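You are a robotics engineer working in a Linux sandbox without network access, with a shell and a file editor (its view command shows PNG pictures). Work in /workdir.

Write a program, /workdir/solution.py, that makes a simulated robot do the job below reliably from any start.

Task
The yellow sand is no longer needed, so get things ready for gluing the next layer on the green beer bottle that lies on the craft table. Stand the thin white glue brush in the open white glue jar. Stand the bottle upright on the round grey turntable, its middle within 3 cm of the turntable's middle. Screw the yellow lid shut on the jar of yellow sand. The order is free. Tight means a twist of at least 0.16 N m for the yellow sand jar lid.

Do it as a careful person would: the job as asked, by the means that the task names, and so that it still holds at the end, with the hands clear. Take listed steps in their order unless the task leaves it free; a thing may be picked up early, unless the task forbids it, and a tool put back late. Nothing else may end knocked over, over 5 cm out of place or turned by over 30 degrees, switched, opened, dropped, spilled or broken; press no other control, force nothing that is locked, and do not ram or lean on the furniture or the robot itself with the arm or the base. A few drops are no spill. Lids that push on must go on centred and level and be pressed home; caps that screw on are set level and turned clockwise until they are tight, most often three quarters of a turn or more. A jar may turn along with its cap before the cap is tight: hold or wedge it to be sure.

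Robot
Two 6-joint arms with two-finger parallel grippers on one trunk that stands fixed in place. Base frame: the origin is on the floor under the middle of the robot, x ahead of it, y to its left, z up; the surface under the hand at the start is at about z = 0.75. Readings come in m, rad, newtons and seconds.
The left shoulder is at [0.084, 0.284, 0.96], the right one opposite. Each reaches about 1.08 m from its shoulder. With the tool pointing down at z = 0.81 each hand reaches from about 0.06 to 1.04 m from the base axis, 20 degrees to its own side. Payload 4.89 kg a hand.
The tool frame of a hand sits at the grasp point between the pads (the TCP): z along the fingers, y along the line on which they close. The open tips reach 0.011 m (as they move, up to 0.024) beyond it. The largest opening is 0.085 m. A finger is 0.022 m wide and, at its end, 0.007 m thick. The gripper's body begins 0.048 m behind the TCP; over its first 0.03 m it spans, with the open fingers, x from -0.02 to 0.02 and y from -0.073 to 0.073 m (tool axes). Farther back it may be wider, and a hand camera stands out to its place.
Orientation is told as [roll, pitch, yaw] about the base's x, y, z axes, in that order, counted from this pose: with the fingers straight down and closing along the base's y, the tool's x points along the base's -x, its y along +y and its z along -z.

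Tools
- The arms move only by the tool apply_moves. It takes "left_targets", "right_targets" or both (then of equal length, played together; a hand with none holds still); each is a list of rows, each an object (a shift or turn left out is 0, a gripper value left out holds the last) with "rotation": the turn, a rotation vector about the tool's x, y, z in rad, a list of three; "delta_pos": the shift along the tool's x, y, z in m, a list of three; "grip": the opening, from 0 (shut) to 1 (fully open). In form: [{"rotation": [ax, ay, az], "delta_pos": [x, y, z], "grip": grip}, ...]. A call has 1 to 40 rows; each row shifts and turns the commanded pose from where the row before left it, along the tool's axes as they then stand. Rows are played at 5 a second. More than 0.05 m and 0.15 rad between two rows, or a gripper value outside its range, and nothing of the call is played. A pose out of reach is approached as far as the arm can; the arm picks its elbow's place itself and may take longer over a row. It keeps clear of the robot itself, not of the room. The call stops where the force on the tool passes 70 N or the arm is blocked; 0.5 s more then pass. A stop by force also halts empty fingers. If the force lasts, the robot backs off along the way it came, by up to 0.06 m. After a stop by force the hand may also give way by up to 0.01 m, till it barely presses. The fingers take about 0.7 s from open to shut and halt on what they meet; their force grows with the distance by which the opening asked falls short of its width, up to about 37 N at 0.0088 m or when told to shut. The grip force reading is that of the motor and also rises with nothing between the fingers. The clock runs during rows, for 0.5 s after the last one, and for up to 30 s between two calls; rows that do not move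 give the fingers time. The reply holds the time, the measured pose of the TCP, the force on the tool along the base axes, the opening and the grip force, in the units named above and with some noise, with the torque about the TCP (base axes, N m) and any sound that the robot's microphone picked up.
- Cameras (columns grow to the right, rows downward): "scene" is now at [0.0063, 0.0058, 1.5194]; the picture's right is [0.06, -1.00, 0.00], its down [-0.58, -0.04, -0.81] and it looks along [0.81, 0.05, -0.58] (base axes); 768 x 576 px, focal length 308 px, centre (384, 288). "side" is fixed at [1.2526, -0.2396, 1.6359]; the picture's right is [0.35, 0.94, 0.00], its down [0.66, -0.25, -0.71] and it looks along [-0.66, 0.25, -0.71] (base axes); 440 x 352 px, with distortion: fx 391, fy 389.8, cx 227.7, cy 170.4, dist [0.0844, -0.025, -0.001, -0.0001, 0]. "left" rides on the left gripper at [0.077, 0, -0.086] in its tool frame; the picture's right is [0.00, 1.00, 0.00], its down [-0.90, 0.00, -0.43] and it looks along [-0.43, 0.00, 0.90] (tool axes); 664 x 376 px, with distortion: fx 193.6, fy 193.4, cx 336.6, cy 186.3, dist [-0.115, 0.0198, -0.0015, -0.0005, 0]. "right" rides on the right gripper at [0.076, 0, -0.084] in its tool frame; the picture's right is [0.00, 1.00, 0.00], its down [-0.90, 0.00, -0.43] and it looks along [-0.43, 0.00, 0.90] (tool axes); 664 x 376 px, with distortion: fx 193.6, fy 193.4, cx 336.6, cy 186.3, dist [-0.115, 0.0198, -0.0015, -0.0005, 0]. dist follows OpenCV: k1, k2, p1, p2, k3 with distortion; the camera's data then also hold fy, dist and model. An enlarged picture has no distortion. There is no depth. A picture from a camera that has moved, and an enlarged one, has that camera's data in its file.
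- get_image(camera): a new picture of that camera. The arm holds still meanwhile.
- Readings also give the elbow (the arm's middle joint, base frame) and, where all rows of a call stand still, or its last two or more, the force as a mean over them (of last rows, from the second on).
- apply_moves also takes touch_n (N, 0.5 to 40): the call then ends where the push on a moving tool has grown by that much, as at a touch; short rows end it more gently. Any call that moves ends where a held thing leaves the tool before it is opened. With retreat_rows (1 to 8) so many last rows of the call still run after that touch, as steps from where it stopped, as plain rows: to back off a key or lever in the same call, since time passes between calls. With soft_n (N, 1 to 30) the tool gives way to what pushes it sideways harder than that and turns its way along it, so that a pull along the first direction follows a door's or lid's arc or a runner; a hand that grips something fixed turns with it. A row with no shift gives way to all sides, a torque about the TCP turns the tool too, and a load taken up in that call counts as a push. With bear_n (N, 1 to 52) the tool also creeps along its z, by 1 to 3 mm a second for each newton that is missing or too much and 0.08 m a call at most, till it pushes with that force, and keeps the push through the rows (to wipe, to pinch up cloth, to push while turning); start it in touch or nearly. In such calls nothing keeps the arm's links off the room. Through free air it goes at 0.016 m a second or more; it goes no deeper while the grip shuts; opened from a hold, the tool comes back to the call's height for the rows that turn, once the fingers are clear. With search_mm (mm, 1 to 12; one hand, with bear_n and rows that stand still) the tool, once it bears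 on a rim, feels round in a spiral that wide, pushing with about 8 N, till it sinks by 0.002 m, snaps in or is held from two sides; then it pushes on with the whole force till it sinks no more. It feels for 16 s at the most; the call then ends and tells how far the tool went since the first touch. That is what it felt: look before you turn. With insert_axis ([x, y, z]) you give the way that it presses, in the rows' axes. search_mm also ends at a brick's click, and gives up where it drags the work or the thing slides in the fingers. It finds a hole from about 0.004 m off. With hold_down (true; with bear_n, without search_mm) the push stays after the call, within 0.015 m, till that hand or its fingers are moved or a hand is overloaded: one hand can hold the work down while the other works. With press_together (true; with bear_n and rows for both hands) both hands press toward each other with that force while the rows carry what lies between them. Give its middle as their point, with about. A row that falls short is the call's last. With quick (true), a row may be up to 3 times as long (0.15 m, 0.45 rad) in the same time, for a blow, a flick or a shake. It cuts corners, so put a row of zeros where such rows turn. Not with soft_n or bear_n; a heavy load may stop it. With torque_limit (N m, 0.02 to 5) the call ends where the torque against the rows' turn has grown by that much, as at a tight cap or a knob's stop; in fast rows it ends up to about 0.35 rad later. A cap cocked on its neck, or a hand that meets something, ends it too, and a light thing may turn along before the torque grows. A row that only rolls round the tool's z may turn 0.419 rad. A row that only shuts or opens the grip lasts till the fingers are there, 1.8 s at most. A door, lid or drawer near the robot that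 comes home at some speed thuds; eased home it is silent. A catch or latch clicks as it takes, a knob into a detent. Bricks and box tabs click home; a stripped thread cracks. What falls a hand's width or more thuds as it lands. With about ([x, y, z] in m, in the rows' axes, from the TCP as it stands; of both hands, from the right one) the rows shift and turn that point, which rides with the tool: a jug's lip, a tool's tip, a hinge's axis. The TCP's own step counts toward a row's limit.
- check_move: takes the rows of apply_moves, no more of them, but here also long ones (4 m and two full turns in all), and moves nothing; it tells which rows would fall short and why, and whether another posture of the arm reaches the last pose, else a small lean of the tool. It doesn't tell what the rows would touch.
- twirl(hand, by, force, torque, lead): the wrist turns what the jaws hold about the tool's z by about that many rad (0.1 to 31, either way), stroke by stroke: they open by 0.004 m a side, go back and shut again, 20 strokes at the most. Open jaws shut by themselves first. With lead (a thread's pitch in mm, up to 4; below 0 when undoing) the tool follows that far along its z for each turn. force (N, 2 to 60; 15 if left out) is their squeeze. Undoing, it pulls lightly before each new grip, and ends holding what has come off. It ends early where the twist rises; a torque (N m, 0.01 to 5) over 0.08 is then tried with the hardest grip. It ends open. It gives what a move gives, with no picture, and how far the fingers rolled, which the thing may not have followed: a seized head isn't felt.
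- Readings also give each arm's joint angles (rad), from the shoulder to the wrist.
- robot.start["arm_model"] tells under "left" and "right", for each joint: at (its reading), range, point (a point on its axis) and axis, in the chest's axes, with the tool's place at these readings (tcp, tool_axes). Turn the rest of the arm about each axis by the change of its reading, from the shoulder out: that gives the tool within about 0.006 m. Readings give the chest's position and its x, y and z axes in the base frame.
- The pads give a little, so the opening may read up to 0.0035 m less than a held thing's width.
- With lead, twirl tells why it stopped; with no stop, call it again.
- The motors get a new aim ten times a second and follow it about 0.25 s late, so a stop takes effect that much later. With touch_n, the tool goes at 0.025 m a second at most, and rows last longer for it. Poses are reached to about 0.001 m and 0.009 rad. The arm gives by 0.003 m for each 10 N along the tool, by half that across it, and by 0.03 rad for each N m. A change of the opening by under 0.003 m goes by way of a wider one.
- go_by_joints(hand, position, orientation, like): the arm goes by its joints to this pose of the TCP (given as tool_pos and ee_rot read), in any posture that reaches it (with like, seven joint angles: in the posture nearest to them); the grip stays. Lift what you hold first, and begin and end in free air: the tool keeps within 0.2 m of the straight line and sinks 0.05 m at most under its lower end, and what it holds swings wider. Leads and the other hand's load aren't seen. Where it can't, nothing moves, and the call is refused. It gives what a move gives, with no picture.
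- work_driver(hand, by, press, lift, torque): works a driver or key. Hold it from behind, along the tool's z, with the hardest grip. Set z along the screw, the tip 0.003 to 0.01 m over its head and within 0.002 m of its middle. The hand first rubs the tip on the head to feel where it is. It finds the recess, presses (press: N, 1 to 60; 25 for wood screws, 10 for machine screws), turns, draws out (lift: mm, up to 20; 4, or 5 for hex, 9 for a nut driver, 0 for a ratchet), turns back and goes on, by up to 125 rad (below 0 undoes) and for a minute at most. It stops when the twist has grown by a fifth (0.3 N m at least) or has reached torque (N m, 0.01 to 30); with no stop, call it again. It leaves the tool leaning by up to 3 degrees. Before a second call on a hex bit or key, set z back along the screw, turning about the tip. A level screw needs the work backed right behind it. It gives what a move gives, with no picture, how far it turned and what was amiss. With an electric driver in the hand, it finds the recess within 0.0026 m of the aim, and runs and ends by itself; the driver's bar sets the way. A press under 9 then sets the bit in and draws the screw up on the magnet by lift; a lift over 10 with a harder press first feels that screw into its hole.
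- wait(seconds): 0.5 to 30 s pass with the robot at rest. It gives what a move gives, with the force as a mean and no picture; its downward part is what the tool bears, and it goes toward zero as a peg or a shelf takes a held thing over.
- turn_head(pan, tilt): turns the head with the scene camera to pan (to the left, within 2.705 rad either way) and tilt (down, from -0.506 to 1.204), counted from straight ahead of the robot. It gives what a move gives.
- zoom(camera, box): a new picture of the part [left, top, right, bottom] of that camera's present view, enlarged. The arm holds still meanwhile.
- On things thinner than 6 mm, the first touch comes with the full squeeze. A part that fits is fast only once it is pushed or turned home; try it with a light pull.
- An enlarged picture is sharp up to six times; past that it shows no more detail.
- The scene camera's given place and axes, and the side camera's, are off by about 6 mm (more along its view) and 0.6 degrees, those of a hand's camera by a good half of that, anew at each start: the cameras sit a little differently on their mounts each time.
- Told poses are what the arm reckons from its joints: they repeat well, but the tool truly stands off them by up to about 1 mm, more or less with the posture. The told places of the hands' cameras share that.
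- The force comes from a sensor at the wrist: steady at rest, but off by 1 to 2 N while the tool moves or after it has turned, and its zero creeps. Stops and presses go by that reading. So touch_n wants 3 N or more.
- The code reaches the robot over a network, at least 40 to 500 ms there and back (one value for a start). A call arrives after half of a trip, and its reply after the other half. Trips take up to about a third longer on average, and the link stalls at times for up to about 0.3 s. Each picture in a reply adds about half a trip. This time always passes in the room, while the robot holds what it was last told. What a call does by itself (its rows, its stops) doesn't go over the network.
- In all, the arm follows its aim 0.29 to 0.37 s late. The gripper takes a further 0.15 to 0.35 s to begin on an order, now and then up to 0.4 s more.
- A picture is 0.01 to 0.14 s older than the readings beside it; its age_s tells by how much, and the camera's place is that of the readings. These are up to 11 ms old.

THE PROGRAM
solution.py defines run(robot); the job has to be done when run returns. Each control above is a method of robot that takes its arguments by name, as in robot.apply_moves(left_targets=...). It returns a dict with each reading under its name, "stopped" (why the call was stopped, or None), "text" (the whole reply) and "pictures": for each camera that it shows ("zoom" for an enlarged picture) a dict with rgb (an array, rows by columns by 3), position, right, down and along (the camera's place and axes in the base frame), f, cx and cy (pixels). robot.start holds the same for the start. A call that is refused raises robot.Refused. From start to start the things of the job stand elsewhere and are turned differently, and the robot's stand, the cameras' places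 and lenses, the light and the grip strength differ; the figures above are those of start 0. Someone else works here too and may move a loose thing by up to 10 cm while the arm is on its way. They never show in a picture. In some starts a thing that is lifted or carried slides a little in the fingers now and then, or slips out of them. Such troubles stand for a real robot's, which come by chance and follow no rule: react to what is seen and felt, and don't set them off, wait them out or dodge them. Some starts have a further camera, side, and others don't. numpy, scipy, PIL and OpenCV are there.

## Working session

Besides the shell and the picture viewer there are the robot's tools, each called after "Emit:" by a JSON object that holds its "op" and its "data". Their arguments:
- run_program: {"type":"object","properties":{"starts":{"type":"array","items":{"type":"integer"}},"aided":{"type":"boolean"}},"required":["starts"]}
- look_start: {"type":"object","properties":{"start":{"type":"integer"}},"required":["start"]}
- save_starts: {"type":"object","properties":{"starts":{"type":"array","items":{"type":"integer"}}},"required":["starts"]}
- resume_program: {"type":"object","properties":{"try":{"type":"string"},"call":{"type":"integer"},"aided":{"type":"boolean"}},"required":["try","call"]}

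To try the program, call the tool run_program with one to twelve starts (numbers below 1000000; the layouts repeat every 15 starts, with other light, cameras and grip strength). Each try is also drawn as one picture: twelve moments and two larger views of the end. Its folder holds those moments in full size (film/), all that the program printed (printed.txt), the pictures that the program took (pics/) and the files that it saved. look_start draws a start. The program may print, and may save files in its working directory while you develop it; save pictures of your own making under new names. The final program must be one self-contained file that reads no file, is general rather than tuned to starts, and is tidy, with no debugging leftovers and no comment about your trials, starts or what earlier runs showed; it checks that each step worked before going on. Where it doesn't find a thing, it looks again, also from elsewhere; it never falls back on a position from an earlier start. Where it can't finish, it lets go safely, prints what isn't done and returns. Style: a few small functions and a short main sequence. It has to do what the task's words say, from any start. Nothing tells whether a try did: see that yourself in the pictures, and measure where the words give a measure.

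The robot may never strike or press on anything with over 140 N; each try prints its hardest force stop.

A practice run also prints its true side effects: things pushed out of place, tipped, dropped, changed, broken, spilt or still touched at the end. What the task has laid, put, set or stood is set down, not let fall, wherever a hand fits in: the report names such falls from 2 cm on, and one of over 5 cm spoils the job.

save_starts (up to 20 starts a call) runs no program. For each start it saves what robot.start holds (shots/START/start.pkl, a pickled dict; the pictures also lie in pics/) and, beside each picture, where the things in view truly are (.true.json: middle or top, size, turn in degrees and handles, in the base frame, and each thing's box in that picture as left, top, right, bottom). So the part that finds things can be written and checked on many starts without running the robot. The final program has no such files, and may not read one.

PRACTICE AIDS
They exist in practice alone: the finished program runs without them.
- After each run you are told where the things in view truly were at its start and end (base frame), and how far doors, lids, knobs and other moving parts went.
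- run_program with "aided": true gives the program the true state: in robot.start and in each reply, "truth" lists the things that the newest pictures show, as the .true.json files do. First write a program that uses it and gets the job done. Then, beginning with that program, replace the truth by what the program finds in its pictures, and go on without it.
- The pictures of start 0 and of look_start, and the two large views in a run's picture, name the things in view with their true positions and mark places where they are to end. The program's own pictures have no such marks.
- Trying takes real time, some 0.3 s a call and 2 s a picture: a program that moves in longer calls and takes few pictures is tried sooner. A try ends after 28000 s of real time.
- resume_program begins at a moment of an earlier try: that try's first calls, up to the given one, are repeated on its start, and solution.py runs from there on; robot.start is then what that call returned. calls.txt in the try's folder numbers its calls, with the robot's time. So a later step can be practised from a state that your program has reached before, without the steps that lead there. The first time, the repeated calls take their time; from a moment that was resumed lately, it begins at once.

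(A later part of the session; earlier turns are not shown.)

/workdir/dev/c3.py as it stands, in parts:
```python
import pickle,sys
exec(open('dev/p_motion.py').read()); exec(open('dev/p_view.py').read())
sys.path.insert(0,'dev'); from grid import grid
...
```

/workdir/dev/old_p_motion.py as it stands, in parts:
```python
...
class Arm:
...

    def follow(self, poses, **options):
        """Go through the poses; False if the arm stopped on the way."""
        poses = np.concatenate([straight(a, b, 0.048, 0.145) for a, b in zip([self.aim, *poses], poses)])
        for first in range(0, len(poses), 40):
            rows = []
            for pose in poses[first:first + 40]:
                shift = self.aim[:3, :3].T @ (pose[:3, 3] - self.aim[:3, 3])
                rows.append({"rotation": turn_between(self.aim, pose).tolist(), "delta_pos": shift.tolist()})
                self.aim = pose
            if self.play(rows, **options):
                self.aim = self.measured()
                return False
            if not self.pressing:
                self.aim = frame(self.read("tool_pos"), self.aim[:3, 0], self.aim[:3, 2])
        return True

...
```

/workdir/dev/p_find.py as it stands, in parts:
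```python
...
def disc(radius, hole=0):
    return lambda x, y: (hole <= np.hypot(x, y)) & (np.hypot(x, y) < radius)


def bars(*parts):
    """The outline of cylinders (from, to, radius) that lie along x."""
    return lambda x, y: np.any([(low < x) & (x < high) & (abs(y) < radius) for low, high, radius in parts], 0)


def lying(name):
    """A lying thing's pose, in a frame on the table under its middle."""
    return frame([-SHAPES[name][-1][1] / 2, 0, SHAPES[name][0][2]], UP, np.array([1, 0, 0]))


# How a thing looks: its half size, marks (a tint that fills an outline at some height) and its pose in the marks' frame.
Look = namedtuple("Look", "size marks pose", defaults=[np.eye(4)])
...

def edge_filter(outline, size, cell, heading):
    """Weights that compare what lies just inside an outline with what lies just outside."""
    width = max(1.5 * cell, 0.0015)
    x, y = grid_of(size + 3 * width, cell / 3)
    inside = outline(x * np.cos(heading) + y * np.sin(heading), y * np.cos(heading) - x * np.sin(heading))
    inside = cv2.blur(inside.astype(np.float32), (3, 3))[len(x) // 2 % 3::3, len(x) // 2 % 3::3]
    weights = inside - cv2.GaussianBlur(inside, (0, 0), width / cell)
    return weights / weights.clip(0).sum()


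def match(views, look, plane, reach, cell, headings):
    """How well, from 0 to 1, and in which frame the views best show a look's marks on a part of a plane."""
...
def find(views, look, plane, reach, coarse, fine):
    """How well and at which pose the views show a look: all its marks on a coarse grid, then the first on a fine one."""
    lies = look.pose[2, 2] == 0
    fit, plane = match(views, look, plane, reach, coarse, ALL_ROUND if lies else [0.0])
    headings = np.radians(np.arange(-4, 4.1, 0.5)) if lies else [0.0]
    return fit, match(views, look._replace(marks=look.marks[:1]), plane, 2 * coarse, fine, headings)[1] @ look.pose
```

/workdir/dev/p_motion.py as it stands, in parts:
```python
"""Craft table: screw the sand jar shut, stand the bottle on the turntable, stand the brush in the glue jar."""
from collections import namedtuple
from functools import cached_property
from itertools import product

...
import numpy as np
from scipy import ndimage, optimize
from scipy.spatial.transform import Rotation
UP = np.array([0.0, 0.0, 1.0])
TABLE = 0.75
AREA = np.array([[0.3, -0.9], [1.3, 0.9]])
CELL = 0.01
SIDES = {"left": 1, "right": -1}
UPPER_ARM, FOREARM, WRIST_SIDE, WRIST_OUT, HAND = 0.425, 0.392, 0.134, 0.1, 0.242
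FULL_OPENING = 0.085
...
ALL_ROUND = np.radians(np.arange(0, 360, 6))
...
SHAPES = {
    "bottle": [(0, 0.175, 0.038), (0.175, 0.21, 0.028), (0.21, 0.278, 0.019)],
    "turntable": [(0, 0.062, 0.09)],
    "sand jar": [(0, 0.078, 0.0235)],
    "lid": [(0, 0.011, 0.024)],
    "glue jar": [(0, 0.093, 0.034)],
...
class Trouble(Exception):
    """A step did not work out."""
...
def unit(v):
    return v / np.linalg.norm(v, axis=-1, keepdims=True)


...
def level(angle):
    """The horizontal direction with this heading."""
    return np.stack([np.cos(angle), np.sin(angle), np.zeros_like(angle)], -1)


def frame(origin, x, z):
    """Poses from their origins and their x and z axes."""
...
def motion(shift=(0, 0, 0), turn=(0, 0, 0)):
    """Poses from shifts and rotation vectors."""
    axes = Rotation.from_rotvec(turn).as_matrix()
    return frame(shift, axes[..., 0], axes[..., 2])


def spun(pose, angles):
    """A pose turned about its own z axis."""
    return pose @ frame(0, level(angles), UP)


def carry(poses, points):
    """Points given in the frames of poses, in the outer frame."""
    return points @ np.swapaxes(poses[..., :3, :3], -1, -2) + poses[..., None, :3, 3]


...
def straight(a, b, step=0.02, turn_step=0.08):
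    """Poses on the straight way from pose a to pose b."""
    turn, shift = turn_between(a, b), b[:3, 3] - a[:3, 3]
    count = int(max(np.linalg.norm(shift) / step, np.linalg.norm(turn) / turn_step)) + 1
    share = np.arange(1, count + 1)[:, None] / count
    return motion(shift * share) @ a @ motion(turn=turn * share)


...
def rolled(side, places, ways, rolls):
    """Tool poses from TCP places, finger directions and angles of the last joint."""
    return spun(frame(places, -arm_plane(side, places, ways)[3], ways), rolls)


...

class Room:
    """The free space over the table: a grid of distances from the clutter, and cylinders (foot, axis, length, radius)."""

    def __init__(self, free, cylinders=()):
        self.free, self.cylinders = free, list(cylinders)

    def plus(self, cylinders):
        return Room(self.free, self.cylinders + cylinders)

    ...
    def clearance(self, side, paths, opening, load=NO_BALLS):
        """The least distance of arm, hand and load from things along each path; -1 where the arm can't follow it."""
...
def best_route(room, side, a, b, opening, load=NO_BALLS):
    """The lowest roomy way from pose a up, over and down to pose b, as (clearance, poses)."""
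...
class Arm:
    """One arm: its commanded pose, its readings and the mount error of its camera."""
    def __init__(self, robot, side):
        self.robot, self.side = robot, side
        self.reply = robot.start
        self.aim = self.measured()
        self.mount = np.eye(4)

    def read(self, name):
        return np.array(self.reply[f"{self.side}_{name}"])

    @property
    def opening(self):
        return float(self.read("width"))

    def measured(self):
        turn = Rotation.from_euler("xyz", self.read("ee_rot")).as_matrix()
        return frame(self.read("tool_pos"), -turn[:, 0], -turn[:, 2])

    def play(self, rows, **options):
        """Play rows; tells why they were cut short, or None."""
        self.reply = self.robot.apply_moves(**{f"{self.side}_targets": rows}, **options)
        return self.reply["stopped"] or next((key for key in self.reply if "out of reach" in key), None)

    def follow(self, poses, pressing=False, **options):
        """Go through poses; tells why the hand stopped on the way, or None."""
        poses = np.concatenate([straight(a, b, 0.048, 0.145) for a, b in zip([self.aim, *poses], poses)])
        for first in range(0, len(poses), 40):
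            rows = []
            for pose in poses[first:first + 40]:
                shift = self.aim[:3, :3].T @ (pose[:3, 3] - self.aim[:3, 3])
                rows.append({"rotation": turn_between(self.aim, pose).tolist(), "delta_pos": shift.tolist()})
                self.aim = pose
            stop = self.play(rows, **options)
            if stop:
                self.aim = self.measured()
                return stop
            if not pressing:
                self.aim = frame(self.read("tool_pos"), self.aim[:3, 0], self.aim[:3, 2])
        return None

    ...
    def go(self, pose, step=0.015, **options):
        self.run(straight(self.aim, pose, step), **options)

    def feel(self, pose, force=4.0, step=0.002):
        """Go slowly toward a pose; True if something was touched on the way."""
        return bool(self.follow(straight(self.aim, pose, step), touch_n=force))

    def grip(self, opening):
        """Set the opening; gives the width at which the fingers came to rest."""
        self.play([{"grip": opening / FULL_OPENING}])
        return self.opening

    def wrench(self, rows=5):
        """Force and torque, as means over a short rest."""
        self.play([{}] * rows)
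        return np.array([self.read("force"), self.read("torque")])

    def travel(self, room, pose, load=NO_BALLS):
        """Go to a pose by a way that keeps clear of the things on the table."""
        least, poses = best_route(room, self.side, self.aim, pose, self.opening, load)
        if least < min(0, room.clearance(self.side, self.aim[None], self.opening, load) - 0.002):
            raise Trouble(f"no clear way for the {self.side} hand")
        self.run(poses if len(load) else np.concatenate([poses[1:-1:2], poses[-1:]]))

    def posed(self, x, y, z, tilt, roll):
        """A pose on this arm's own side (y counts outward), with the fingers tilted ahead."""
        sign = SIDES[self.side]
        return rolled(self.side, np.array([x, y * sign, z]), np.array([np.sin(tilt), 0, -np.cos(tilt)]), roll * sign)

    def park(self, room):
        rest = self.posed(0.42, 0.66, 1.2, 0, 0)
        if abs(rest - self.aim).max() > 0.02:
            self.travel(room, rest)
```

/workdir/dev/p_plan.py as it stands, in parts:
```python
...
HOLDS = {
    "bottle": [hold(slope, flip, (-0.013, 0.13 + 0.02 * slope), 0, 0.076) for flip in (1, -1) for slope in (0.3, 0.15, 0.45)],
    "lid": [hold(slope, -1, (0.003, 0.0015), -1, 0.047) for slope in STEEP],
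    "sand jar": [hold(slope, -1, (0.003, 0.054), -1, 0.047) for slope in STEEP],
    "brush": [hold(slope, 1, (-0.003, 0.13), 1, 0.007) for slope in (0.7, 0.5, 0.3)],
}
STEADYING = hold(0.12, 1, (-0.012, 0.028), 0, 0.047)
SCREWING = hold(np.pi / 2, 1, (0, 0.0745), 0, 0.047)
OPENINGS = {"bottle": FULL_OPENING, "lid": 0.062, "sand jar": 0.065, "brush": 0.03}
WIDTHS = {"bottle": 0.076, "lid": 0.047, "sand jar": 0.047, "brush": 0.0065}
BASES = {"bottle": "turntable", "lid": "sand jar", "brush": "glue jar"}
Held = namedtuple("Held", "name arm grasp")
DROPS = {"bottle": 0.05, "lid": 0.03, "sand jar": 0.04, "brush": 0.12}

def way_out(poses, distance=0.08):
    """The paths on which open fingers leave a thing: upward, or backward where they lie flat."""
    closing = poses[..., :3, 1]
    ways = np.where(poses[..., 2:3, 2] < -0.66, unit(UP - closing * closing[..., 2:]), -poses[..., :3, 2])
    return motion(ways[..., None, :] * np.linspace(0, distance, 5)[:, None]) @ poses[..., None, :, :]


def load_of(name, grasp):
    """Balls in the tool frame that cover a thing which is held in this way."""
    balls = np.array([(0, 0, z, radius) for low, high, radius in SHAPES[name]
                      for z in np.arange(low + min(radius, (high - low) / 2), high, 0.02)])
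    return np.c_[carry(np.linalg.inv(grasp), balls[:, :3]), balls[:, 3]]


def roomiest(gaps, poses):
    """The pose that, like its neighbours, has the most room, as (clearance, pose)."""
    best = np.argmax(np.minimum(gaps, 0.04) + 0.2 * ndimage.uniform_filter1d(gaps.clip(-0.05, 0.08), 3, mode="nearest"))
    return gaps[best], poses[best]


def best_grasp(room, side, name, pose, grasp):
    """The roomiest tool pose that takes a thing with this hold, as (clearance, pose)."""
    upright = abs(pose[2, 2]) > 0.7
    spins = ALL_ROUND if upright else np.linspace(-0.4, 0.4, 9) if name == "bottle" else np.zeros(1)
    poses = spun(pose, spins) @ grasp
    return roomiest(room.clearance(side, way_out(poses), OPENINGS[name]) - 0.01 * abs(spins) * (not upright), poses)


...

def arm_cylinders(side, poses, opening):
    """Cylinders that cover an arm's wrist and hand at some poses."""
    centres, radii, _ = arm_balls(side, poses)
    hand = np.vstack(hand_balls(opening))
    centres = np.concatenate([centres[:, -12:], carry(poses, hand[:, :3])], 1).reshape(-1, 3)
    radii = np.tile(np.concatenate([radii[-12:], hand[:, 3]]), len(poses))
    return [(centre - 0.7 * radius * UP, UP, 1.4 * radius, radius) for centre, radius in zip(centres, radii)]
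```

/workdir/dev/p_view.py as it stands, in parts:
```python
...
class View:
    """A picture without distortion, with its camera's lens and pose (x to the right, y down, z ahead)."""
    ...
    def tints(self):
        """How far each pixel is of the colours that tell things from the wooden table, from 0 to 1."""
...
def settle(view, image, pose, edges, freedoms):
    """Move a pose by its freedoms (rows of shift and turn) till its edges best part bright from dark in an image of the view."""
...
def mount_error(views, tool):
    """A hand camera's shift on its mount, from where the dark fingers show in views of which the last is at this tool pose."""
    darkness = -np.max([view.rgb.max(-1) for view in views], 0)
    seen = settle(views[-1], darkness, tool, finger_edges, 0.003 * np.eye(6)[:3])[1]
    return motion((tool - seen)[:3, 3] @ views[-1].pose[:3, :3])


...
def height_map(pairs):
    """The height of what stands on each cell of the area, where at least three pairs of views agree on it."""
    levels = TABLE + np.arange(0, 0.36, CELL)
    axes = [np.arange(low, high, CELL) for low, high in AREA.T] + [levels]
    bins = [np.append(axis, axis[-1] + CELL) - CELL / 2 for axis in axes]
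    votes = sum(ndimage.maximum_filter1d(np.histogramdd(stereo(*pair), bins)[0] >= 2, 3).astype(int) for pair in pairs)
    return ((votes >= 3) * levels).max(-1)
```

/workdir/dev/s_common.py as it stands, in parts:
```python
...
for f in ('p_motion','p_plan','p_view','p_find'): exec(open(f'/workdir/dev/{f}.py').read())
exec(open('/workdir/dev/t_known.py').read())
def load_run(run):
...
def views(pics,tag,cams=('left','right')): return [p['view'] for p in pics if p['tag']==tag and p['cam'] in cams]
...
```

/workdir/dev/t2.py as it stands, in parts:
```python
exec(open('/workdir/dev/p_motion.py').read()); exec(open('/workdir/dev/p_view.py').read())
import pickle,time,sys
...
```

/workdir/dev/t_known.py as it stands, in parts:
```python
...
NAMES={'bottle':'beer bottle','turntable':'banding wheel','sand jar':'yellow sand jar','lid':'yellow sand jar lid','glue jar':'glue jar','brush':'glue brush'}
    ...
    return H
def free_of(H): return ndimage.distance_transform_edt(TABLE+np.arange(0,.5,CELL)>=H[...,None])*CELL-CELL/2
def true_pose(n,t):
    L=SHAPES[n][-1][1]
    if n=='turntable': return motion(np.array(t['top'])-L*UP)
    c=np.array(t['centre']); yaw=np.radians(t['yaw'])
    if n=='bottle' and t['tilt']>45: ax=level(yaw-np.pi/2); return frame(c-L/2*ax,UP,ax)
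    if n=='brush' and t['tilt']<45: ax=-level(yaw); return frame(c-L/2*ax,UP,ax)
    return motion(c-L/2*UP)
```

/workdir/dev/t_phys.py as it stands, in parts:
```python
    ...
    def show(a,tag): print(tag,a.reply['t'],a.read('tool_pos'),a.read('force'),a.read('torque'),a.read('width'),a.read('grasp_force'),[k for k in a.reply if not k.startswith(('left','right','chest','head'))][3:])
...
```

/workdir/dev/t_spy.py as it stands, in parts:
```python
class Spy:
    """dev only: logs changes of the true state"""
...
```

```bash
cd /workdir; cp dev/p_plan.py dev/old_p_plan.py; cp dev/p_steps.py dev/old_p_steps.py; cp dev/p_find.py dev/old_p_find.py
python - <<'E'
s=open('dev/p_motion.py').read()
s=s.replace('''from collections import namedtuple
from functools import cached_property
''','''from collections import Counter, namedtuple
from contextlib import suppress
from functools import cached_property, partial
''').replace('from scipy import ndimage, optimize','from scipy import ndimage')
s=s.replace('"sand jar": [(0, 0.078, 0.0235)]','"sand jar": [(0, 0.084, 0.024)]')
s=s.replace('''    def wrench(self, rows=5):
        """Force and torque, as means over a short rest."""
        self.play([{}] * rows)
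        return np.array([self.read("force"), self.read("torque")])
''','''    def weight(self):
        """The downward force on the hand, as a mean over a short rest."""
        self.play([{}] * 6)
        return -self.read("force")[2]
''')
a=s.index('    def posed(')
s=s[:a]+'''    def park(self, room):
        if not self.parked:
            self.travel(room, self.rest)

    def look(self, close=False):
        if close:
            return View(self.robot.zoom(camera=self.side, box=[167, 80, 507, 272])["pictures"]["zoom"], self.mount)
        return View(self.robot.get_image(camera=self.side)["pictures"][self.side], self.mount)

    def look_round(self, lean):
        """Views from a round flight over this arm's half of the table, with the fingers leaning ahead."""
        self.grip(FULL_OPENING)
        self.mount, views = np.eye(4), []
        for angle in (np.arange(12) + 0.5 + 2 * lean) * np.pi / 6:
            place = [0.69 + 0.25 * lean - 0.14 * np.sin(angle), SIDES[self.side] * (0.3 + 0.22 * np.cos(angle)), 1.16]
            self.run(straight(self.aim, motion(place, (0, np.pi - lean, 0)), 0.04, 0.12))
            views.append(self.look())
        self.mount = mount_error(views, self.measured())
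        for view in views:
            view.pose = view.pose @ self.mount
        return views
'''
s=s.replace('''        self.mount = np.eye(4)

    def read''','''        self.rest = rolled(side, np.array([0.42, 0.66 * SIDES[side], 1.2]), -UP, 0)
        self.mount = np.eye(4)

    def read''').replace('''    def measured(self):''','''    @property
    def parked(self):
        return abs(self.rest - self.aim).max() < 0.02

    def measured(self):''')
s=s.replace('''    def follow(self, poses, pressing=False, **options):''','''    def follow(self, poses, **options):''').replace('''            if not pressing:
                self.aim = frame(''','''            self.aim = frame(''')
s=s.replace('''class Room:''','''def free_space(heights):
    """A grid of distances from what stands on the area's cells, up to these heights."""
    return ndimage.distance_transform_edt(TABLE + np.arange(0, 0.5, CELL) >= heights[..., None]) * CELL - CELL / 2


class Room:''')
s=s.replace('''CELL = 0.01
''','''CELL = 0.01
CELLS = [np.arange(low, high, CELL) for low, high in AREA.T]
''')
open('dev/p_motion.py','w').write(s)

s=open('dev/p_view.py').read()
s=s.replace('''    axes = [np.arange(low, high, CELL) for low, high in AREA.T] + [levels]
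    bins = [np.append(axis, axis[-1] + CELL) - CELL / 2 for axis in axes]
''','''    bins = [np.append(axis, axis[-1] + CELL) - CELL / 2 for axis in (*CELLS, levels)]
''')
open('dev/p_view.py','w').write(s)

s=open('dev/p_find.py').read()
a=s.index('# How a thing looks'); b=s.index('def edge_filter')
s=s[:a]+'''# How a thing looks in one of its states: its half size, the least fit that tells it from afar and from close by,
# marks (a tint that fills an outline at some height) and its pose in the marks' frame.
Look = namedtuple("Look", "thing size far near marks pose", defaults=[np.eye(4)])
LOOKS = {
    "turntable": Look("turntable", 0.09, 0.25, 0.22, [("pale", 0.062, disc(0.09))]),
    "glue jar": Look("glue jar", 0.034, 0.2, 0.15, [("pale", 0.09, disc(0.028)), ("pale", 0.06, disc(0.034)), ("pale", 0.02, disc(0.034))]),
    "open jar": Look("sand jar", 0.024, 0.07, 0.25, [("pale", 0.078, disc(0.0215, 0.0185)), ("yellow", 0.022, disc(0.02))]),
    "capped jar": Look("sand jar", 0.024, 0.16, 0.4, [("bright yellow", 0.078, disc(0.024))]),
    "lid": Look("lid", 0.024, 0.18, 0.4, [("bright yellow", 0.006, disc(0.024))]),
    "lying bottle": Look("bottle", 0.14, 0.27, 0.22, [
        ("green", 0.037, bars((-0.13, 0.04, 0.032), (0.04, 0.07, 0.022), (0.07, 0.135, 0.013)))], lying("bottle")),
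    "standing bottle": Look("bottle", 0.034, 0.15, 0, [("green", z, disc(0.032)) for z in (0.14, 0.08, 0.2)], motion(0.062 * UP)),
    "lying brush": Look("brush", 0.095, 0.21, 0.3, [
        ("white", 0.004, bars((-0.05, 0.0865, 0.0035))), ("dark", 0.004, bars((-0.073, -0.05, 0.0035)))], lying("brush")),
}
HANDLE = Look("brush", 0.03, 0.35, 0, [("white", 0, bars((-0.03, 0.03, 0.0025)))])

# The tint and cylinder by whose outline a thing is measured, and the ways in which it may be off (shift and turn).
OUTLINES = {"lid": ("yellow", (0, 0.0085, 0.0237)), "bottle": ("green", (0.008, 0.175, 0.034))}
ADRIFT = 0.002 * np.eye(6)[:3]
SWAYING = np.array([*ADRIFT[:2], (-0.004, 0, 0, 0, 0.03, 0)])
ROLLING = np.array([(0, 0.003, 0, 0, 0, 0), (0, 0, 0.006, 0, 0, 0), (0, 0.001, 0, 0.012, 0, 0)])


'''+s[b:]+'''

def find_things(views):
    """The state and pose of each thing that views of the whole table show."""
    table, reach = motion([*AREA.mean(0), TABLE]), np.array([0.4, 0.75])
    found = {state: find(views, look, table, reach, 0.004, 0.0015) for state, look in LOOKS.items()}
    margins = {state: fit / LOOKS[state].far for state, (fit, _) in found.items()}
    return {LOOKS[state].thing: Seen(state, found[state][1]) for state in sorted(found, key=margins.get) if margins[state] > 1}


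def find_near(view, seen):
    """The pose at which one view shows a thing near where it was seen before."""
    look = LOOKS[seen.state]
    fit, pose = find([view], look, seen.pose @ np.linalg.inv(look.pose), 0.12, 0.002, 0.0004)
    if fit < look.near:
        raise Trouble(f"the {look.thing} is no longer where it was")
    return pose


def measure(view, name, guesses, freedoms):
    """The pose near one of some guesses at which a thing's outline best fits a view."""
    tint, cylinder = OUTLINES[name]
    fits = [settle(view, view.tints[tint], guess, partial(cylinder_edges, *cylinder), freedoms) for guess in guesses]
    fit, pose = max(fits, key=lambda found: found[0])
    if fit < 0.2:
        raise Trouble(f"the {name} does not show where it should")
    return pose


def handle_shows(views, jar):
    """Whether the clearest views show the brush's handle rising from a jar."""
    middle, leans = jar[:3, 3] + 0.14 * UP, np.radians(np.arange(-24, 25, 3))
    planes = [frame(middle, UP, unit((view.pose[:3, 3] - middle) * [1, 1, 0])) for view in views]
    fits = [match([view], HANDLE, plane, np.array([0.004, 0.036]), 0.0015, leans)[0] for view, plane in zip(views, planes)]
    return np.mean(sorted(fits)[-5:]) > HANDLE.far
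'''
s=s.replace('''# How a thing looks in one''','''Seen = namedtuple("Seen", "state pose")
# How a thing looks in one''')
open('dev/p_find.py','w').write(s)

s=open('dev/p_plan.py').read()
s=s.replace('''BASES = {"bottle": "turntable", "lid": "sand jar", "brush": "glue jar"}
Held = namedtuple("Held", "name arm grasp")
''','')
a=s.index('def best_grasp'); b=s.index('def arm_cylinders')
s=s[:a]+'''def best_hold(room, side, name, pose, grasp, drop=0):
    """The roomiest tool pose that holds a thing at a pose, coming down with it by a drop, as (clearance, pose)."""
    upright = abs(pose[2, 2]) > 0.7
    spins = ALL_ROUND if upright else np.linspace(-0.4, 0.4, 9) if name == "bottle" else np.zeros(1)
    poses = spun(pose, spins) @ grasp
    paths = np.concatenate([motion(UP * np.linspace(0, drop, 5)[:, None]) @ poses[:, None], way_out(poses)], 1)
    return roomiest(room.clearance(side, paths, OPENINGS[name]) - 0.01 * abs(spins) * (not upright), poses)


def plan_transfer(room, goal_room, name, pose, goal):
    """The arm, hold and tool pose with which a thing is best taken for its goal."""
    plans = []
    for side, (rank, grasp) in product(SIDES, enumerate(HOLDS[name])):
        gap_a, start = best_hold(room, side, name, pose, grasp)
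        gap_b, end = best_hold(goal_room, side, name, goal, grasp, DROPS[name])
        merit = min(gap_a, gap_b, 0.03) + 0.1 * (min(gap_a, 0.05) + min(gap_b, 0.05)) - 0.001 * rank
        plans.append((merit, min(gap_a, gap_b), side, grasp, start, end))
    for _, gap, side, grasp, start, end in sorted(plans, key=lambda plan: -plan[0]):
        lifted, over = motion(0.04 * UP) @ start, motion(DROPS[name] * UP) @ end
        if gap > 0 and best_route(goal_room, side, lifted, over, OPENINGS[name], load_of(name, grasp))[0] > 0:
            return side, grasp, start
    raise Trouble(f"no arm can take the {name} to its place")


'''+s[b:]
open('dev/p_plan.py','w').write(s)
s=open('dev/t_known.py').read()
s=s.replace("    L=SHAPES[n][-1][1]\n","    L=SHAPES[n][-1][1] if n!='sand jar' else 0.078\n").replace("def free_of(H): return ndimage.distance_transform_edt(TABLE+np.arange(0,.5,CELL)>=H[...,None])*CELL-CELL/2","free_of=free_space")
open('dev/t_known.py','w').write(s)
E
cat > dev/p_world.py <<'E'


# ---------------------------------------------------------------- what is known of the table

Held = namedtuple("Held", "name arm grasp home")
# What each thing is to be put on or in, and how high over that one's foot.
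GOALS = {"bottle": ("turntable", 0.062), "lid": ("sand jar", 0.073), "brush": ("glue jar", 0.006), "sand jar": ("sand jar", 0)}


def apart(name, a, b):
    """How far the ends of a thing move from one pose to another."""
    return np.linalg.norm(carry(a - b, np.outer([0, SHAPES[name][-1][1]], UP)), axis=1).max()


class World:
    """The arms, the things of the job as last seen, what is held, and the free space between all other things."""

    def __init__(self, robot):
        self.robot, self.arms = robot, {side: Arm(robot, side) for side in SIDES}
        self.things, self.views, self.head = {}, [], None
        self.free = free_space(np.full([len(axis) for axis in CELLS], TABLE + 0.25))
        self.held, self.lid_tight, self.misses = None, False, 0

    def state(self, name):
        return self.things[name].state if name in self.things else None

    def pose(self, name):
        if name not in self.things:
            self.misses += 1
            raise Trouble(f"the {name} is not to be seen")
        return self.things[name].pose

    def goal(self, name):
        base, height = GOALS[name]
        return motion(self.pose(base)[:3, 3] + height * UP)

    def move(self, name, pose):
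        """Note a thing's new pose; gives how far that is from the old one."""
        distance = apart(name, pose, self.pose(name))
        self.things[name] = self.things[name]._replace(pose=pose)
        return distance

    def room(self, *ignored):
        return Room(self.free, [(pose[:3, 3] + low * pose[:3, 2], pose[:3, 2], high - low, radius)
                                for name, (_, pose) in self.things.items() if name not in ignored for low, high, radius in SHAPES[name]])

    def goal_room(self, name):
        return self.room(name, GOALS[name][0])

    def other(self, arm):
        return next(other for other in self.arms.values() if other is not arm)

    def use(self, side):
        """An arm, with the other one out of its way."""
        arm = self.arms[side]
        self.other(arm).park(self.room().plus(arm_cylinders(side, arm.aim[None], arm.opening)))
        return arm

    def head_view(self):
        self.robot.turn_head(pan=0, tilt=0.8)
        return View(self.robot.get_image(camera="scene")["pictures"]["scene"])

    def survey(self):
        """Look the whole table over, from other places after each miss, and leave the hands clear of it."""
        rounds = [self.use(side).look_round(0.15 * (self.misses % 3)) for side in SIDES]
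        self.use("left")
        self.views, self.head = sum(rounds, []), self.head_view()
        self.things = find_things(self.views)
        heights = height_map([pair for views in rounds for pair in zip(views, views[1:] + views[:1])])
        tops = np.dstack([*np.meshgrid(*CELLS, indexing="ij"), heights])
        known = Room(np.ones((1, 1, 1)), self.room().cylinders)
        explained = np.min([known.gap(tops - depth * UP) for depth in (0.01, 0.035, 0.06)], 0) < 0.016
        self.free = free_space(np.where(explained | (heights < TABLE + 0.025), 0, heights))

    def inspect(self, view, name):
        """Find a thing again in a hand's close view; gives how far it has moved."""
        pose = find_near(view, self.things[name])
        if name == "bottle":
            pose = measure(view, name, (pose, self.pose(name)), ROLLING if self.state(name) == "lying bottle" else ADRIFT[:2])
        return self.move(name, pose)

    def track(self, name):
        """Follow a thing as it moves in the head's view, unless it is hidden there; gives how far it has moved."""
        view = self.head_view()
        try:
            shift = (find_near(view, self.things[name]) - find_near(self.head, self.things[name]))[:3, 3]
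        except Trouble:
            return 0
        self.head = view
        return self.move(name, motion(shift) @ self.pose(name))

    def inspect_held(self, view, freedoms):
        """Measure how the held thing sits in the fingers now."""
        name, arm, grasp, _ = self.held
        pose = measure(view, name, [arm.measured() @ np.linalg.inv(grasp)], freedoms)
        self.held = self.held._replace(grasp=np.linalg.inv(pose) @ arm.measured())
E
cat > dev/p_steps.py <<'E'


# ---------------------------------------------------------------- taking, bringing and setting down

def until_steady(name, look):
    """Repeat a look, which gives how far it finds a thing moved, till the thing stays where it is."""
    if all(look() > 0.012 for _ in range(4)):
        raise Trouble(f"the {name} does not stay in one place")


def holds(arm, name):
    return abs(arm.opening - WIDTHS[name]) < 0.004


def check_hold(arm, name):
    if not holds(arm, name):
        raise Trouble(f"the {name} is not in the {arm.side} hand")


def approach(world, name):
    """Bring an open hand near a thing, following it if it has been moved; gives the arm, its hold and its tool pose."""
    for _ in range(4):
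        seen = world.pose(name)
        side, grasp, start = plan_transfer(world.room(name), world.goal_room(name), name, seen, world.goal(name))
        arm = world.use(side)
        arm.grip(OPENINGS[name])
        arm.travel(world.room(), way_out(start)[-1])
        if world.inspect(arm.look(close=name in ("lid", "sand jar")), name) < 0.012:
            return arm, grasp, world.pose(name) @ np.linalg.inv(seen) @ start
    raise Trouble(f"the {name} does not stay in one place")


def take(world, name):
    """Grasp a thing in a way that suits its goal and lift it a little; gives the arm that holds it."""
    arm, grasp, start = approach(world, name)
    arm.go(way_out(start, 0.06)[-1], touch_n=10)
    if arm.feel(start, 6, 0.005) and np.linalg.norm((arm.aim - start)[:3, 3]) > 0.003:
        raise Trouble(f"the fingers met something on their way to the {name}")
    arm.grip(0)
    check_hold(arm, name)
    world.held = Held(name, arm, grasp, world.pose(name))
    arm.go(motion(0.04 * UP) @ arm.aim, 0.01)
    check_hold(arm, name)
    return arm


def release_pose(world, goal):
    """The tool pose that sets the held thing at a goal."""
    name, arm, grasp, _ = world.held
    gap, end = best_hold(world.goal_room(name), arm.side, name, goal, grasp, DROPS[name])
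    if gap < 0:
        raise Trouble(f"there is no room to set the {name} down")
    return end


def carry_to(world, room, pose):
    name, arm, grasp, _ = world.held
    arm.travel(room, pose, load_of(name, grasp))
    check_hold(arm, name)


def bring(world, goal):
    """Carry the held thing to just above a goal; gives the tool pose that sets it there."""
    name, end = world.held.name, release_pose(world, goal)
    carry_to(world, world.room(name), motion(DROPS[name] * UP) @ end)
    return end


def sight_goal(world, back, pitch):
    """Carry the held thing to where the hand's camera sees what it is meant for, and find that again; gives the view."""
    name, arm, grasp, _ = world.held
    for _ in range(4):
        room, end = world.room(name), release_pose(world, world.goal(name))
        shifts = np.outer(DROPS[name] + np.arange(0.01, 0.12, 0.02), UP) - back * unit(end[:3, 2] * [1, 1, 0])
        poses = motion(shifts) @ end @ motion(turn=(0, pitch, 0))
        gaps = room.clearance(arm.side, poses[:, None], arm.opening, load_of(name, grasp))
        carry_to(world, room, poses[np.argmax(gaps.clip(-1, 0.02))])
        view = arm.look(close=name == "lid")
        if world.inspect(view, GOALS[name][0]) < 0.012:
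            return view
    raise Trouble(f"the {GOALS[name][0]} does not stay in one place")


def let_go(world):
    name, arm, grasp, _ = world.held
    world.held = None
    world.move(name, arm.aim @ np.linalg.inv(grasp))
    arm.grip(OPENINGS[name])
    arm.go(way_out(arm.aim)[-1])


def set_down(world, goal):
    """Bring the held thing to a goal, lower it till it stands and let it go."""
    name, arm, _, _ = world.held
    end = bring(world, goal)
    touched = arm.feel(motion(0.012 * UP) @ end, 4, 0.005) or arm.feel(motion(-0.02 * UP) @ end, 4, 0.002)
    if not touched or arm.aim[2, 3] > end[2, 3] + 0.035:
        raise Trouble(f"the {name} does not come to stand at its place")
    let_go(world)


def recover(world):
    """After a failed step: free the hands, and put what is still held back where it was taken from."""
    held = world.held if world.held and holds(world.held.arm, world.held.name) else None
    for arm in world.arms.values():
        if not arm.parked and not (held and held.arm is arm):
            arm.grip(min(arm.opening + 0.02, FULL_OPENING))
            arm.follow(way_out(arm.aim))
    if held:
        with suppress(Trouble):
            world.use(held.arm.side).follow([motion(DROPS[held.name] / 2 * UP) @ held.arm.aim])
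            bring(world, held.home)
        held.arm.feel(motion((TABLE - held.arm.aim[2, 3]) * UP) @ held.arm.aim, 4, 0.003)
        with suppress(Trouble):
            let_go(world)
    world.held = None


# ---------------------------------------------------------------- the sand jar

def lid_catches(arm, seat):
    """Press the held lid onto its seat, and tell by a light pull whether the jar comes along."""
    arm.go(motion(0.01 * UP) @ seat)
    alone = arm.weight()
    arm.feel(motion(-0.006 * UP) @ seat, 5, 0.001)
    LOG("press", (arm.aim - seat)[:3, 3] * 1000)
    arm.go(motion(0.008 * UP) @ arm.aim, 0.003)
    after = arm.weight()
    LOG("weights", alone, after, arm.weight())
    return after - alone > 0.35


def put_lid_on(world):
    arm = take(world, "lid")
    for offset in [np.zeros(3), *(0.0013 * level(np.arange(7) * 2.4))]:
        world.inspect_held(sight_goal(world, 0.06, 0), ADRIFT)
        seat = motion(offset) @ bring(world, world.goal("lid"))
        if lid_catches(arm, seat):
            arm.feel(motion(-0.006 * UP) @ seat, 4, 0.001)
            let_go(world)
            del world.things["lid"]
            world.things["sand jar"] = Seen("capped jar", world.pose("sand jar"))
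            return
        arm.go(motion(DROPS["lid"] * UP) @ seat)
    raise Trouble("the lid does not go onto the jar")


def hand_over(world, room, pose, grasp):
    """Take the held jar over with the other hand, at this tool pose."""
    giver, taker = world.held.arm, world.other(world.held.arm)
    taker.grip(0.07)
    taker.travel(room.plus(arm_cylinders(giver.side, giver.aim[None], giver.opening)), way_out(pose)[-1])
    taker.go(pose, touch_n=8)
    taker.grip(0)
    check_hold(taker, "sand jar")
    world.held = world.held._replace(arm=taker, grasp=grasp)
    giver.grip(0.07)
    giver.go(way_out(giver.aim)[-1])


def tighten(arm, room, lid, pose):
    """Turn a lid whose jar is held fast, from this tool pose; True if it has come tight."""
    arm.travel(room, way_out(pose, 0.03)[-1])
    arm.go(motion((measure(arm.look(close=True), "lid", [lid], ADRIFT) - lid)[:3, 3]) @ pose, touch_n=8)
    tight = any(TIGHT in (arm.twirl(by=10, force=30, torque=0.27, lead=3.6) or "") for _ in range(2))
    arm.grip(0.07)
    arm.go(way_out(arm.aim, 0.04)[-1])
    return tight


def screw_lid(world):
    """Lift the jar clear of the clutter, where one hand can hold it while the other turns the lid, and put it back."""
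    arm = take(world, "sand jar")
    helper, room, (_, _, grasp, home) = world.other(arm), world.room("sand jar"), world.held
    place = motion([0.62, 0.1 * SIDES[arm.side], 1.06])
    turning = rolled(arm.side, (place @ SCREWING)[:3, 3], -UP, np.linspace(-2.7, 2.7, 10))
    poses = spun(place, ALL_ROUND) @ STEADYING
    steady = roomiest(room.plus(arm_cylinders(arm.side, turning, 0.062)).clearance(helper.side, way_out(poses), 0.07), poses)[1]
    beside = room.plus(arm_cylinders(helper.side, way_out(steady)[::2], 0.07))
    offer = best_hold(beside, arm.side, "sand jar", place, grasp)[1]
    carry_to(world, room, offer)
    hand_over(world, room, steady, STEADYING)
    world.lid_tight = tighten(arm, beside, motion(GOALS["lid"][1] * UP) @ place, turning[0])
    hand_over(world, room, offer, grasp)
    world.use(arm.side)
    set_down(world, home)


def shut_jar(world):
    if world.state("sand jar") == "open jar":
        world.lid_tight = False
        put_lid_on(world)
    screw_lid(world)


def jar_is_shut(world):
    return world.state("sand jar") == "capped jar" and world.lid_tight


# ---------------------------------------------------------------- the bottle and the brush

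def stand_bottle(world):
    arm = take(world, "bottle")
    for _ in range(3):
        bring(world, world.goal("bottle"))
        if world.track("turntable") < 0.012:
            break
    world.inspect_held(arm.look(), SWAYING)
    set_down(world, world.goal("bottle"))


def bottle_stands(world):
    return (world.state("bottle") == "standing bottle" and "turntable" in world.things
            and apart("bottle", world.pose("bottle"), world.goal("bottle")) < 0.022)


def stand_brush(world):
    take(world, "brush")
    sight_goal(world, 0.02, 0.5)
    set_down(world, world.goal("brush"))


def brush_stands(world):
    return "brush" not in world.things and "glue jar" in world.things and handle_shows(world.views, world.pose("glue jar"))


# ---------------------------------------------------------------- the job

Step = namedtuple("Step", "task do done")
STEPS = [Step("screw the yellow lid shut on the sand jar", shut_jar, jar_is_shut),
         Step("stand the bottle on the middle of the turntable", stand_bottle, bottle_stands),
         Step("stand the brush in the glue jar", stand_brush, brush_stands)]
TRIES = 4


def run(robot):
    world, undone, tries = World(robot), STEPS, Counter()
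    for _ in range(len(STEPS) * TRIES + 3):
        try:
            world.survey()
            undone = [step for step in STEPS if not step.done(world)]
            step = next((step for step in undone if tries[step] < TRIES), None)
            if step is None:
                break
            tries[step] += 1
            step.do(world)
        except (Trouble, robot.Refused) as trouble:
            print(f"Trouble: {trouble}")
            recover(world)
    print("\n".join(f"Not done: {step.task}" for step in undone) or "The job is done.")
E
python - <<'E'
s=open('/workdir/dev/p_steps.py').read()
a=s.index('def until_steady'); b=s.index('def holds')
s=s[:a]+s[b:]
s=s.replace('TIGHT in (arm.twirl(by=10, force=30, torque=0.27, lead=3.6) or "")','"rose to the torque" in arm.twirl(by=10, force=30, torque=0.27, lead=3.6)')
open('/workdir/dev/p_steps.py','w').write(s)
s=open('/workdir/dev/p_motion.py').read()
s=s.replace('''    def weight(self):''','''    def twirl(self, **options):
        """Turn what the fingers hold; tells why that ended early."""
        self.reply = self.robot.twirl(hand=self.side, **options)
        self.aim = self.measured()
        return self.reply["stopped"] or ""

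    def weight(self):''')
open('/workdir/dev/p_motion.py','w').write(s)
E
cat > dev/t_dev.py <<'E'

# dev harness
import traceback
SPY=None
def LOG(*a):
    line=f'[{SPY.t:.0f}] '+' '.join(str(np.round(x,3)) if isinstance(x,(np.ndarray,float,np.floating)) else str(x) for x in a)
    open('log.txt','a').write(line+'\n')
def e_of(n,P):
    t=SPY.T.get(NAMES[n])
    if t is None: return '?'
    Q=true_pose(n,t); L=SHAPES[n][-1][1]
    return str((1000*(carry(P,np.array([L/2*UP]))-carry(Q,np.array([L/2*UP])))[0]).round(1))+f'a{np.degrees(np.arccos(np.clip(P[:3,2]@Q[:3,2],-1,1))):.1f}t{t.get("tilt")}'
def wrap(owner,name,after=None,before=None):
    ns=owner if isinstance(owner,dict) else None
    f=ns[name] if ns else getattr(owner,name)
    def g(*a,**k):
        if before: before(*a,**k)
        r=f(*a,**k)
        if after: after(r,*a,**k)
        return r
    if ns: ns[name]=g
    else: setattr(owner,name,g)
def tag(t): SPY.tag=t
G=globals(); NS=[0]
def pre_survey(w): NS[0]+=1; tag('survey' if NS[0]==1 else f'survey{NS[0]}')
def post_survey(r,w):
    tag('close'); LOG('SURVEY',' | '.join(f'{s.state} {e_of(n,s.pose)}' for n,s in w.things.items())); np.save(f'free{NS[0]}.npy',w.free.astype(np.float16))
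wrap(World,'survey',post_survey,pre_survey)
FITS=[]
wrap(G,'find',lambda r,*a: FITS.append(f'{r[0]*100:.0f}'))
wrap(G,'find_things',lambda r,*a: LOG('fits',' '.join(f'{k}={f}' for k,f in zip(LOOKS,FITS[-len(LOOKS):]))))
wrap(G,'settle',lambda r,*a: FITS.append(f's{r[0]*100:.0f}'))
wrap(World,'inspect',lambda r,w,v,n: LOG('inspect',n,'moved',r,FITS[-3:] if n=='bottle' else FITS[-1],e_of(n,w.pose(n))))
wrap(World,'track',lambda r,w,n: LOG('track',r,FITS[-2:],e_of(n,w.pose(n))))
wrap(G,'measure',lambda r,v,n,g,f: LOG('measure',n,FITS[-1],'shift',(r-g[-1])[:3,3]*1000,e_of(n,r)) if f is ADRIFT or f is SWAYING else None)
wrap(G,'plan_transfer',lambda r,room,gr,n,p,g: LOG('plan',n,r[0],[i for i,h in enumerate(HOLDS[n]) if h is r[1]],best_hold(room,r[0],n,p,r[1])[0],best_hold(gr,r[0],n,g,r[1],DROPS[n])[0]))
wrap(G,'handle_shows',lambda r,*a: LOG('handle',r))
wrap(G,'let_go',None,lambda w: LOG('let go',w.held.name,e_of(w.held.name,w.held.arm.aim@np.linalg.inv(w.held.grasp)),'foot z',(w.held.arm.aim@np.linalg.inv(w.held.grasp))[2,3]))
wrap(Arm,'twirl',lambda r,a,**k: LOG('twirl',{k:v for k,v in a.reply.items() if not k.startswith(('left','right','chest','head','truth','text','pictures'))}))
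wrap(G,'recover',None,lambda w: LOG('RECOVER',traceback.format_exc()[-600:]))
_run=run
def run(robot):
    global SPY
    SPY=Spy(robot)
    try: _run(SPY)
    finally:
        for p in SPY.pics: p['rgb']=cv2.imencode('.png',p['rgb'])[1]
        pickle.dump(SPY.pics,open('pics.pkl','wb'))
E
cat > dev/build.sh <<'E'
#!/bin/bash
cd /workdir/dev
P="p_motion.py p_view.py p_find.py p_plan.py p_world.py p_steps.py"
if [ "$1" = final ]; then cat $P | grep -v '^ *LOG(' > ../solution.py; else cat $P t_known.py t_spy.py ${2:-} t_dev.py > ../solution.py; fi
python -c "import ast;ast.parse(open('/workdir/solution.py').read())"; wc -l ../solution.py
E
chmod +x dev/build.sh; dev/build.sh; python -m pyflakes solution.py 2>/dev/null | head; du -sh runs; df -h /workdir | tail -1
```

```text
1049 ../solution.py
1.1G	runs
/dev/vda        252G  2.5G   79G   4% /
```

Emit:
{"op": "run_program", "data": {"starts": [35], "aided": true}}

```text
start 35: the program ran to its end; ended at 825 s after 495 calls; force stops 0; side effects: none; picture: runs/020_start35/film.png
truly, at the start (base frame, m): glue brush middle [0.693, 0.431, 0.754], turned -110.0 degrees; glue jar middle [0.578, 0.403, 0.797], turned 90.0 degrees; beer bottle middle [0.614, 0.24, 0.787], turned -148.0 degrees; banding wheel top [0.635, -0.305, 0.812], turned 90.0 degrees; yellow sand jar middle [0.809, 0.132, 0.789], turned -162.0 degrees; paint bottle cap middle [0.539, 0.506, 0.862], turned 110.0 degrees; white paint tube cap middle [0.575, 0.508, 0.846], turned 108.0 degrees; paint bottle cap middle [0.55, 0.487, 0.85], turned 60.0 degrees; pink paint tube cap middle [0.565, 0.472, 0.845], turned 37.0 degrees; small spray bottle trigger middle [0.59, -0.18, 0.93], turned to -0.0 degrees (shut 0.0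, open 20.0); purple paint tube cap middle [0.515, 0.486, 0.845], turned -67.0 degrees; white paint tube middle [0.57, 0.507, 0.801], turned 108.0 degrees; pink paint tube middle [0.562, 0.476, 0.8], turned 37.0 degrees; paint bottle middle [0.539, 0.506, 0.81], turned 110.0 degrees; paint bottle middle [0.55, 0.487, 0.804], turned 60.0 degrees; purple paint tube middle [0.521, 0.489, 0.801], turned -67.0 degrees
truly, at the end (base frame, m): glue brush middle [0.576, 0.408, 0.845], turned -78.0 degrees; glue jar middle [0.578, 0.403, 0.797], turned 90.0 degrees; beer bottle middle [0.625, -0.308, 0.951], turned 148.0 degrees; banding wheel top [0.635, -0.305, 0.812], turned 90.0 degrees; yellow sand jar middle [0.809, 0.134, 0.789], turned -163.0 degrees; tubes drawer middle [0.591, -0.631, 0.867], slid to 0.0 (shut 0.0, open 0.095); paint bottle cap middle [0.539, 0.506, 0.862], turned 110.0 degrees; spares drawer middle [0.591, -0.529, 0.867], slid to 0.0 (shut 0.0, open 0.095); mini drawer chest middle [0.585, -0.58, 0.835], turned 90.0 degrees; purple paint tube cap middle [0.515, 0.486, 0.845], turned -67.0 degrees; paint bottle cap middle [0.55, 0.487, 0.85], turned 60.0 degrees; white paint tube cap middle [0.575, 0.508, 0.846], turned 108.0 degrees; pink paint tube cap middle [0.565, 0.472, 0.845], turned 37.0 degrees; paint bottle middle [0.539, 0.506, 0.81], turned 110.0 degrees; purple paint tube middle [0.521, 0.489, 0.801], turned -67.0 degrees; corks drawer middle [0.591, -0.631, 0.785], slid to 0.0 (shut 0.0, open 0.095)
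truly, parts that move: small spray bottle trigger turns from 0 (shut) to 20 (open) degrees: -0 at the start, -0 to -0 on the way, -0 at the end; tubes drawer slides from 0 (shut) to 95 (open) mm: 0 at the start, 0 to 0 on the way, 0 at the end; spares drawer slides from 0 (shut) to 95 (open) mm: 0 at the start, 0 to 0 on the way, 0 at the end; corks drawer slides from 0 (shut) to 95 (open) mm: 0 at the start, 0 to 0 on the way, 0 at the end; sticks drawer slides from 0 (shut) to 95 (open) mm: 0 at the start, 0 to 0 on the way, 0 at the end; dial turns from 0 (shut) to 355 (open) degrees: 0 at the start, 0 to 0 on the way, 0 at the end; banding wheel plate turns from 0 (shut) to 360 (open) degrees: -0 at the start, -0 to 0.4 on the way, 0.3 at the end
  [104] MOVED yellow sand jar [0.81  0.132 0.789] -> [0.81  0.132 0.797] yaw -162.0 tilt 1 tools [array([0.81 , 0.134, 0.855]), array([ 0.421, -0.66 ,  1.2  ])]
  [110] MOVED yellow sand jar [0.81  0.132 0.797] -> [0.81  0.132 0.789] yaw -162.0 tilt 0 tools [array([0.81 , 0.133, 0.848]), array([ 0.42, -0.66,  1.2 ])]
Trouble: no clear way for the right hand
Trouble: no clear way for the right hand
Trouble: no clear way for the right hand
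Trouble: no clear way for the right hand
  [648] SLIDE beer bottle by [ 5.9 -0.2  3.7] at [ 0.53  -0.159  1.18 ] tilt 30
  [653] SLIDE beer bottle by [ 7.8 -0.2  1.5] at [ 0.635 -0.304  0.983] tilt 5
  [757] SLIDE glue brush by [0.8 0.5 2.5] at [0.607 0.367 0.969] tilt 56
Not done: screw the yellow lid shut on the sand jar
```

```bash
cd /workdir; cut -c1-330 runs/020_start35/log.txt | head -42; grep -A100 "plan bottle" runs/020_start35/log.txt | cut -c1-300
```

```text
[56] fits turntable=54 glue jar=33 open jar=22 capped jar=6 lid=56 lying bottle=50 standing bottle=7 lying brush=28
[56] SURVEY lying brush [-0.5 -1.6  0. ]a0.0t1 | glue jar [ 3.5 -1.5 -0.5]a0.0t0 | lying bottle [-1.8 -3.3  1. ]a1.0t90 | turntable [ 1.  -0.5  0. ]a0.0tNone | lid [ 1.  -3.   0.5]a0.0t0 | open jar [-1. -1.  0.]a0.0t0
[56] plan lid left [1] 0.06 0.048
[75] inspect lid moved 0.005 89 [-1.4  1.   0.5]a0.0t0
[92] inspect sand jar moved 0.002 67 [0.2 1.  0. ]a0.0t0
[92] measure lid s78 shift [-0.553 -0.741 -0.965] [-0.2  1.  -2.1]a0.3t0
[102] press [-0.045  0.394 -1.163]
[108] weights -0.1 1.7 1.5
[110] let go lid [-0.6  0.7 -1.7]a0.1t0 foot z 0.822
[114] plan sand jar left [0] 0.035 0.035
[118] inspect sand jar moved 0.001 79 [0.  0.6 0. ]a0.0t0
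[146] RECOVER  shut_jar
    screw_lid(world)
    ~~~~~~~~~^^^^^^^
  File "solution.py", line 881, in screw_lid
    hand_over(world, room, steady, STEADYING)
    ~~~~~~~~~^^^^^^^^^^^^^^^^^^^^^^^^^^^^^^^^
  File "solution.py", line 851, in hand_over
    taker.travel(room.plus(arm_cylinders(giver.side, giver.aim[None], giver.opening)), way_out(pose)[-1])
    ~~~~~~~~~~~~^^^^^^^^^^^^^^^^^^^^^^^^^^^^^^^^^^^^^^^^^^^^^^^^^^^^^^^^^^^^^^^^^^^^^^^^^^^^^^^^^^^^^^^^^
  File "solution.py", line 293, in travel
    raise Trouble(f"no clear way for the {self.side} hand")
<run_path>.Trouble: no clear way for the right hand

[169] let go sand jar [0.  0.7 0.1]a0.4t0 foot z 0.75
[224] fits turntable=55 glue jar=33 open jar=4 capped jar=52 lid=5 lying bottle=50 standing bottle=7 lying brush=28
[224] SURVEY lying brush [ 0.9 -2.   0. ]a1.0t1 | glue jar [ 3.5 -1.5 -0.5]a0.0t0 | lying bottle [-1.8 -3.3  1. ]a1.0t90 | turntable [ 1.  -0.5  0. ]a0.0tNone | capped jar [ 0.5 -2.5  0. ]a0.0t0
[224] plan sand jar left [0] 0.023 0.023
[246] inspect sand jar moved 0.003 82 [-0.3  0.7  0. ]a0.0t0
[274] RECOVER  shut_jar
    screw_lid(world)
    ~~~~~~~~~^^^^^^^
  File "solution.py", line 881, in screw_lid
    hand_over(world, room, steady, STEADYING)
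    ~~~~~~~~~^^^^^^^^^^^^^^^^^^^^^^^^^^^^^^^^
  File "solution.py", line 851, in hand_over
    taker.travel(room.plus(arm_cylinders(giver.side, giver.aim[None], giver.opening)), way_out(pose)[-1])
    ~~~~~~~~~~~~^^^^^^^^^^^^^^^^^^^^^^^^^^^^^^^^^^^^^^^^^^^^^^^^^^^^^^^^^^^^^^^^^^^^^^^^^^^^^^^^^^^^^^^^^
  File "solution.py", line 293, in travel
    raise Trouble(f"no clear way for the {self.side} hand")
<run_path>.Trouble: no clear way for the right hand

[598] plan bottle right [0] 0.046 0.05
[619] inspect bottle moved 0.008 ['34', 's39', 's39'] [1.7 3.3 1. ]a0.3t90
[654] track 0.001 ['30', '37'] [-0.1 -1.1  0. ]a0.0tNone
[654] measure bottle s29 shift [18.641  7.866 -0.496] [ 5.9  1.7 16.1]a5.9t5
[660] let go bottle [ 8.   2.7 15.4]a0.4t1 foot z 0.827
[718] fits turntable=46 glue jar=32 open jar=4 capped jar=51 lid=5 lying bottle=15 standing bottle=31 lying brush=28
[718] SURVEY lying brush [-0.5 -1.6  0. ]a0.5t1 | glue jar [ 3.5 -1.5 -0.5]a0.0t0 | turntable [-0.5 -1.5  0. ]a0.0tNone | standing bottle [-1.   1.5  0. ]a0.0t0 | capped jar [ 0.5 -2.   0. ]a0.0t0
[718] plan brush left [0] 0.025 0.063
[736] inspect brush moved 0.001 52 [-0.1 -0.4  0. ]a0.5t1
[759] inspect glue jar moved 0.005 23 [-0.9  1.7 -0.5]a0.0t0
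[771] let go brush [-0.2 -1.2  2.8]a0.2t90 foot z 0.756
[825] fits turntable=46 glue jar=31 open jar=4 capped jar=50 lid=5 lying bottle=15 standing bottle=31 lying brush=16
[825] SURVEY glue jar [ 3.5 -1.5 -0.5]a0.0t0 | turntable [ 1.  -1.5  0. ]a0.0tNone | standing bottle [-1.  0.  0.]a0.0t0 | capped jar [ 0.5 -2.   0. ]a0.0t0
[825] handle True
```

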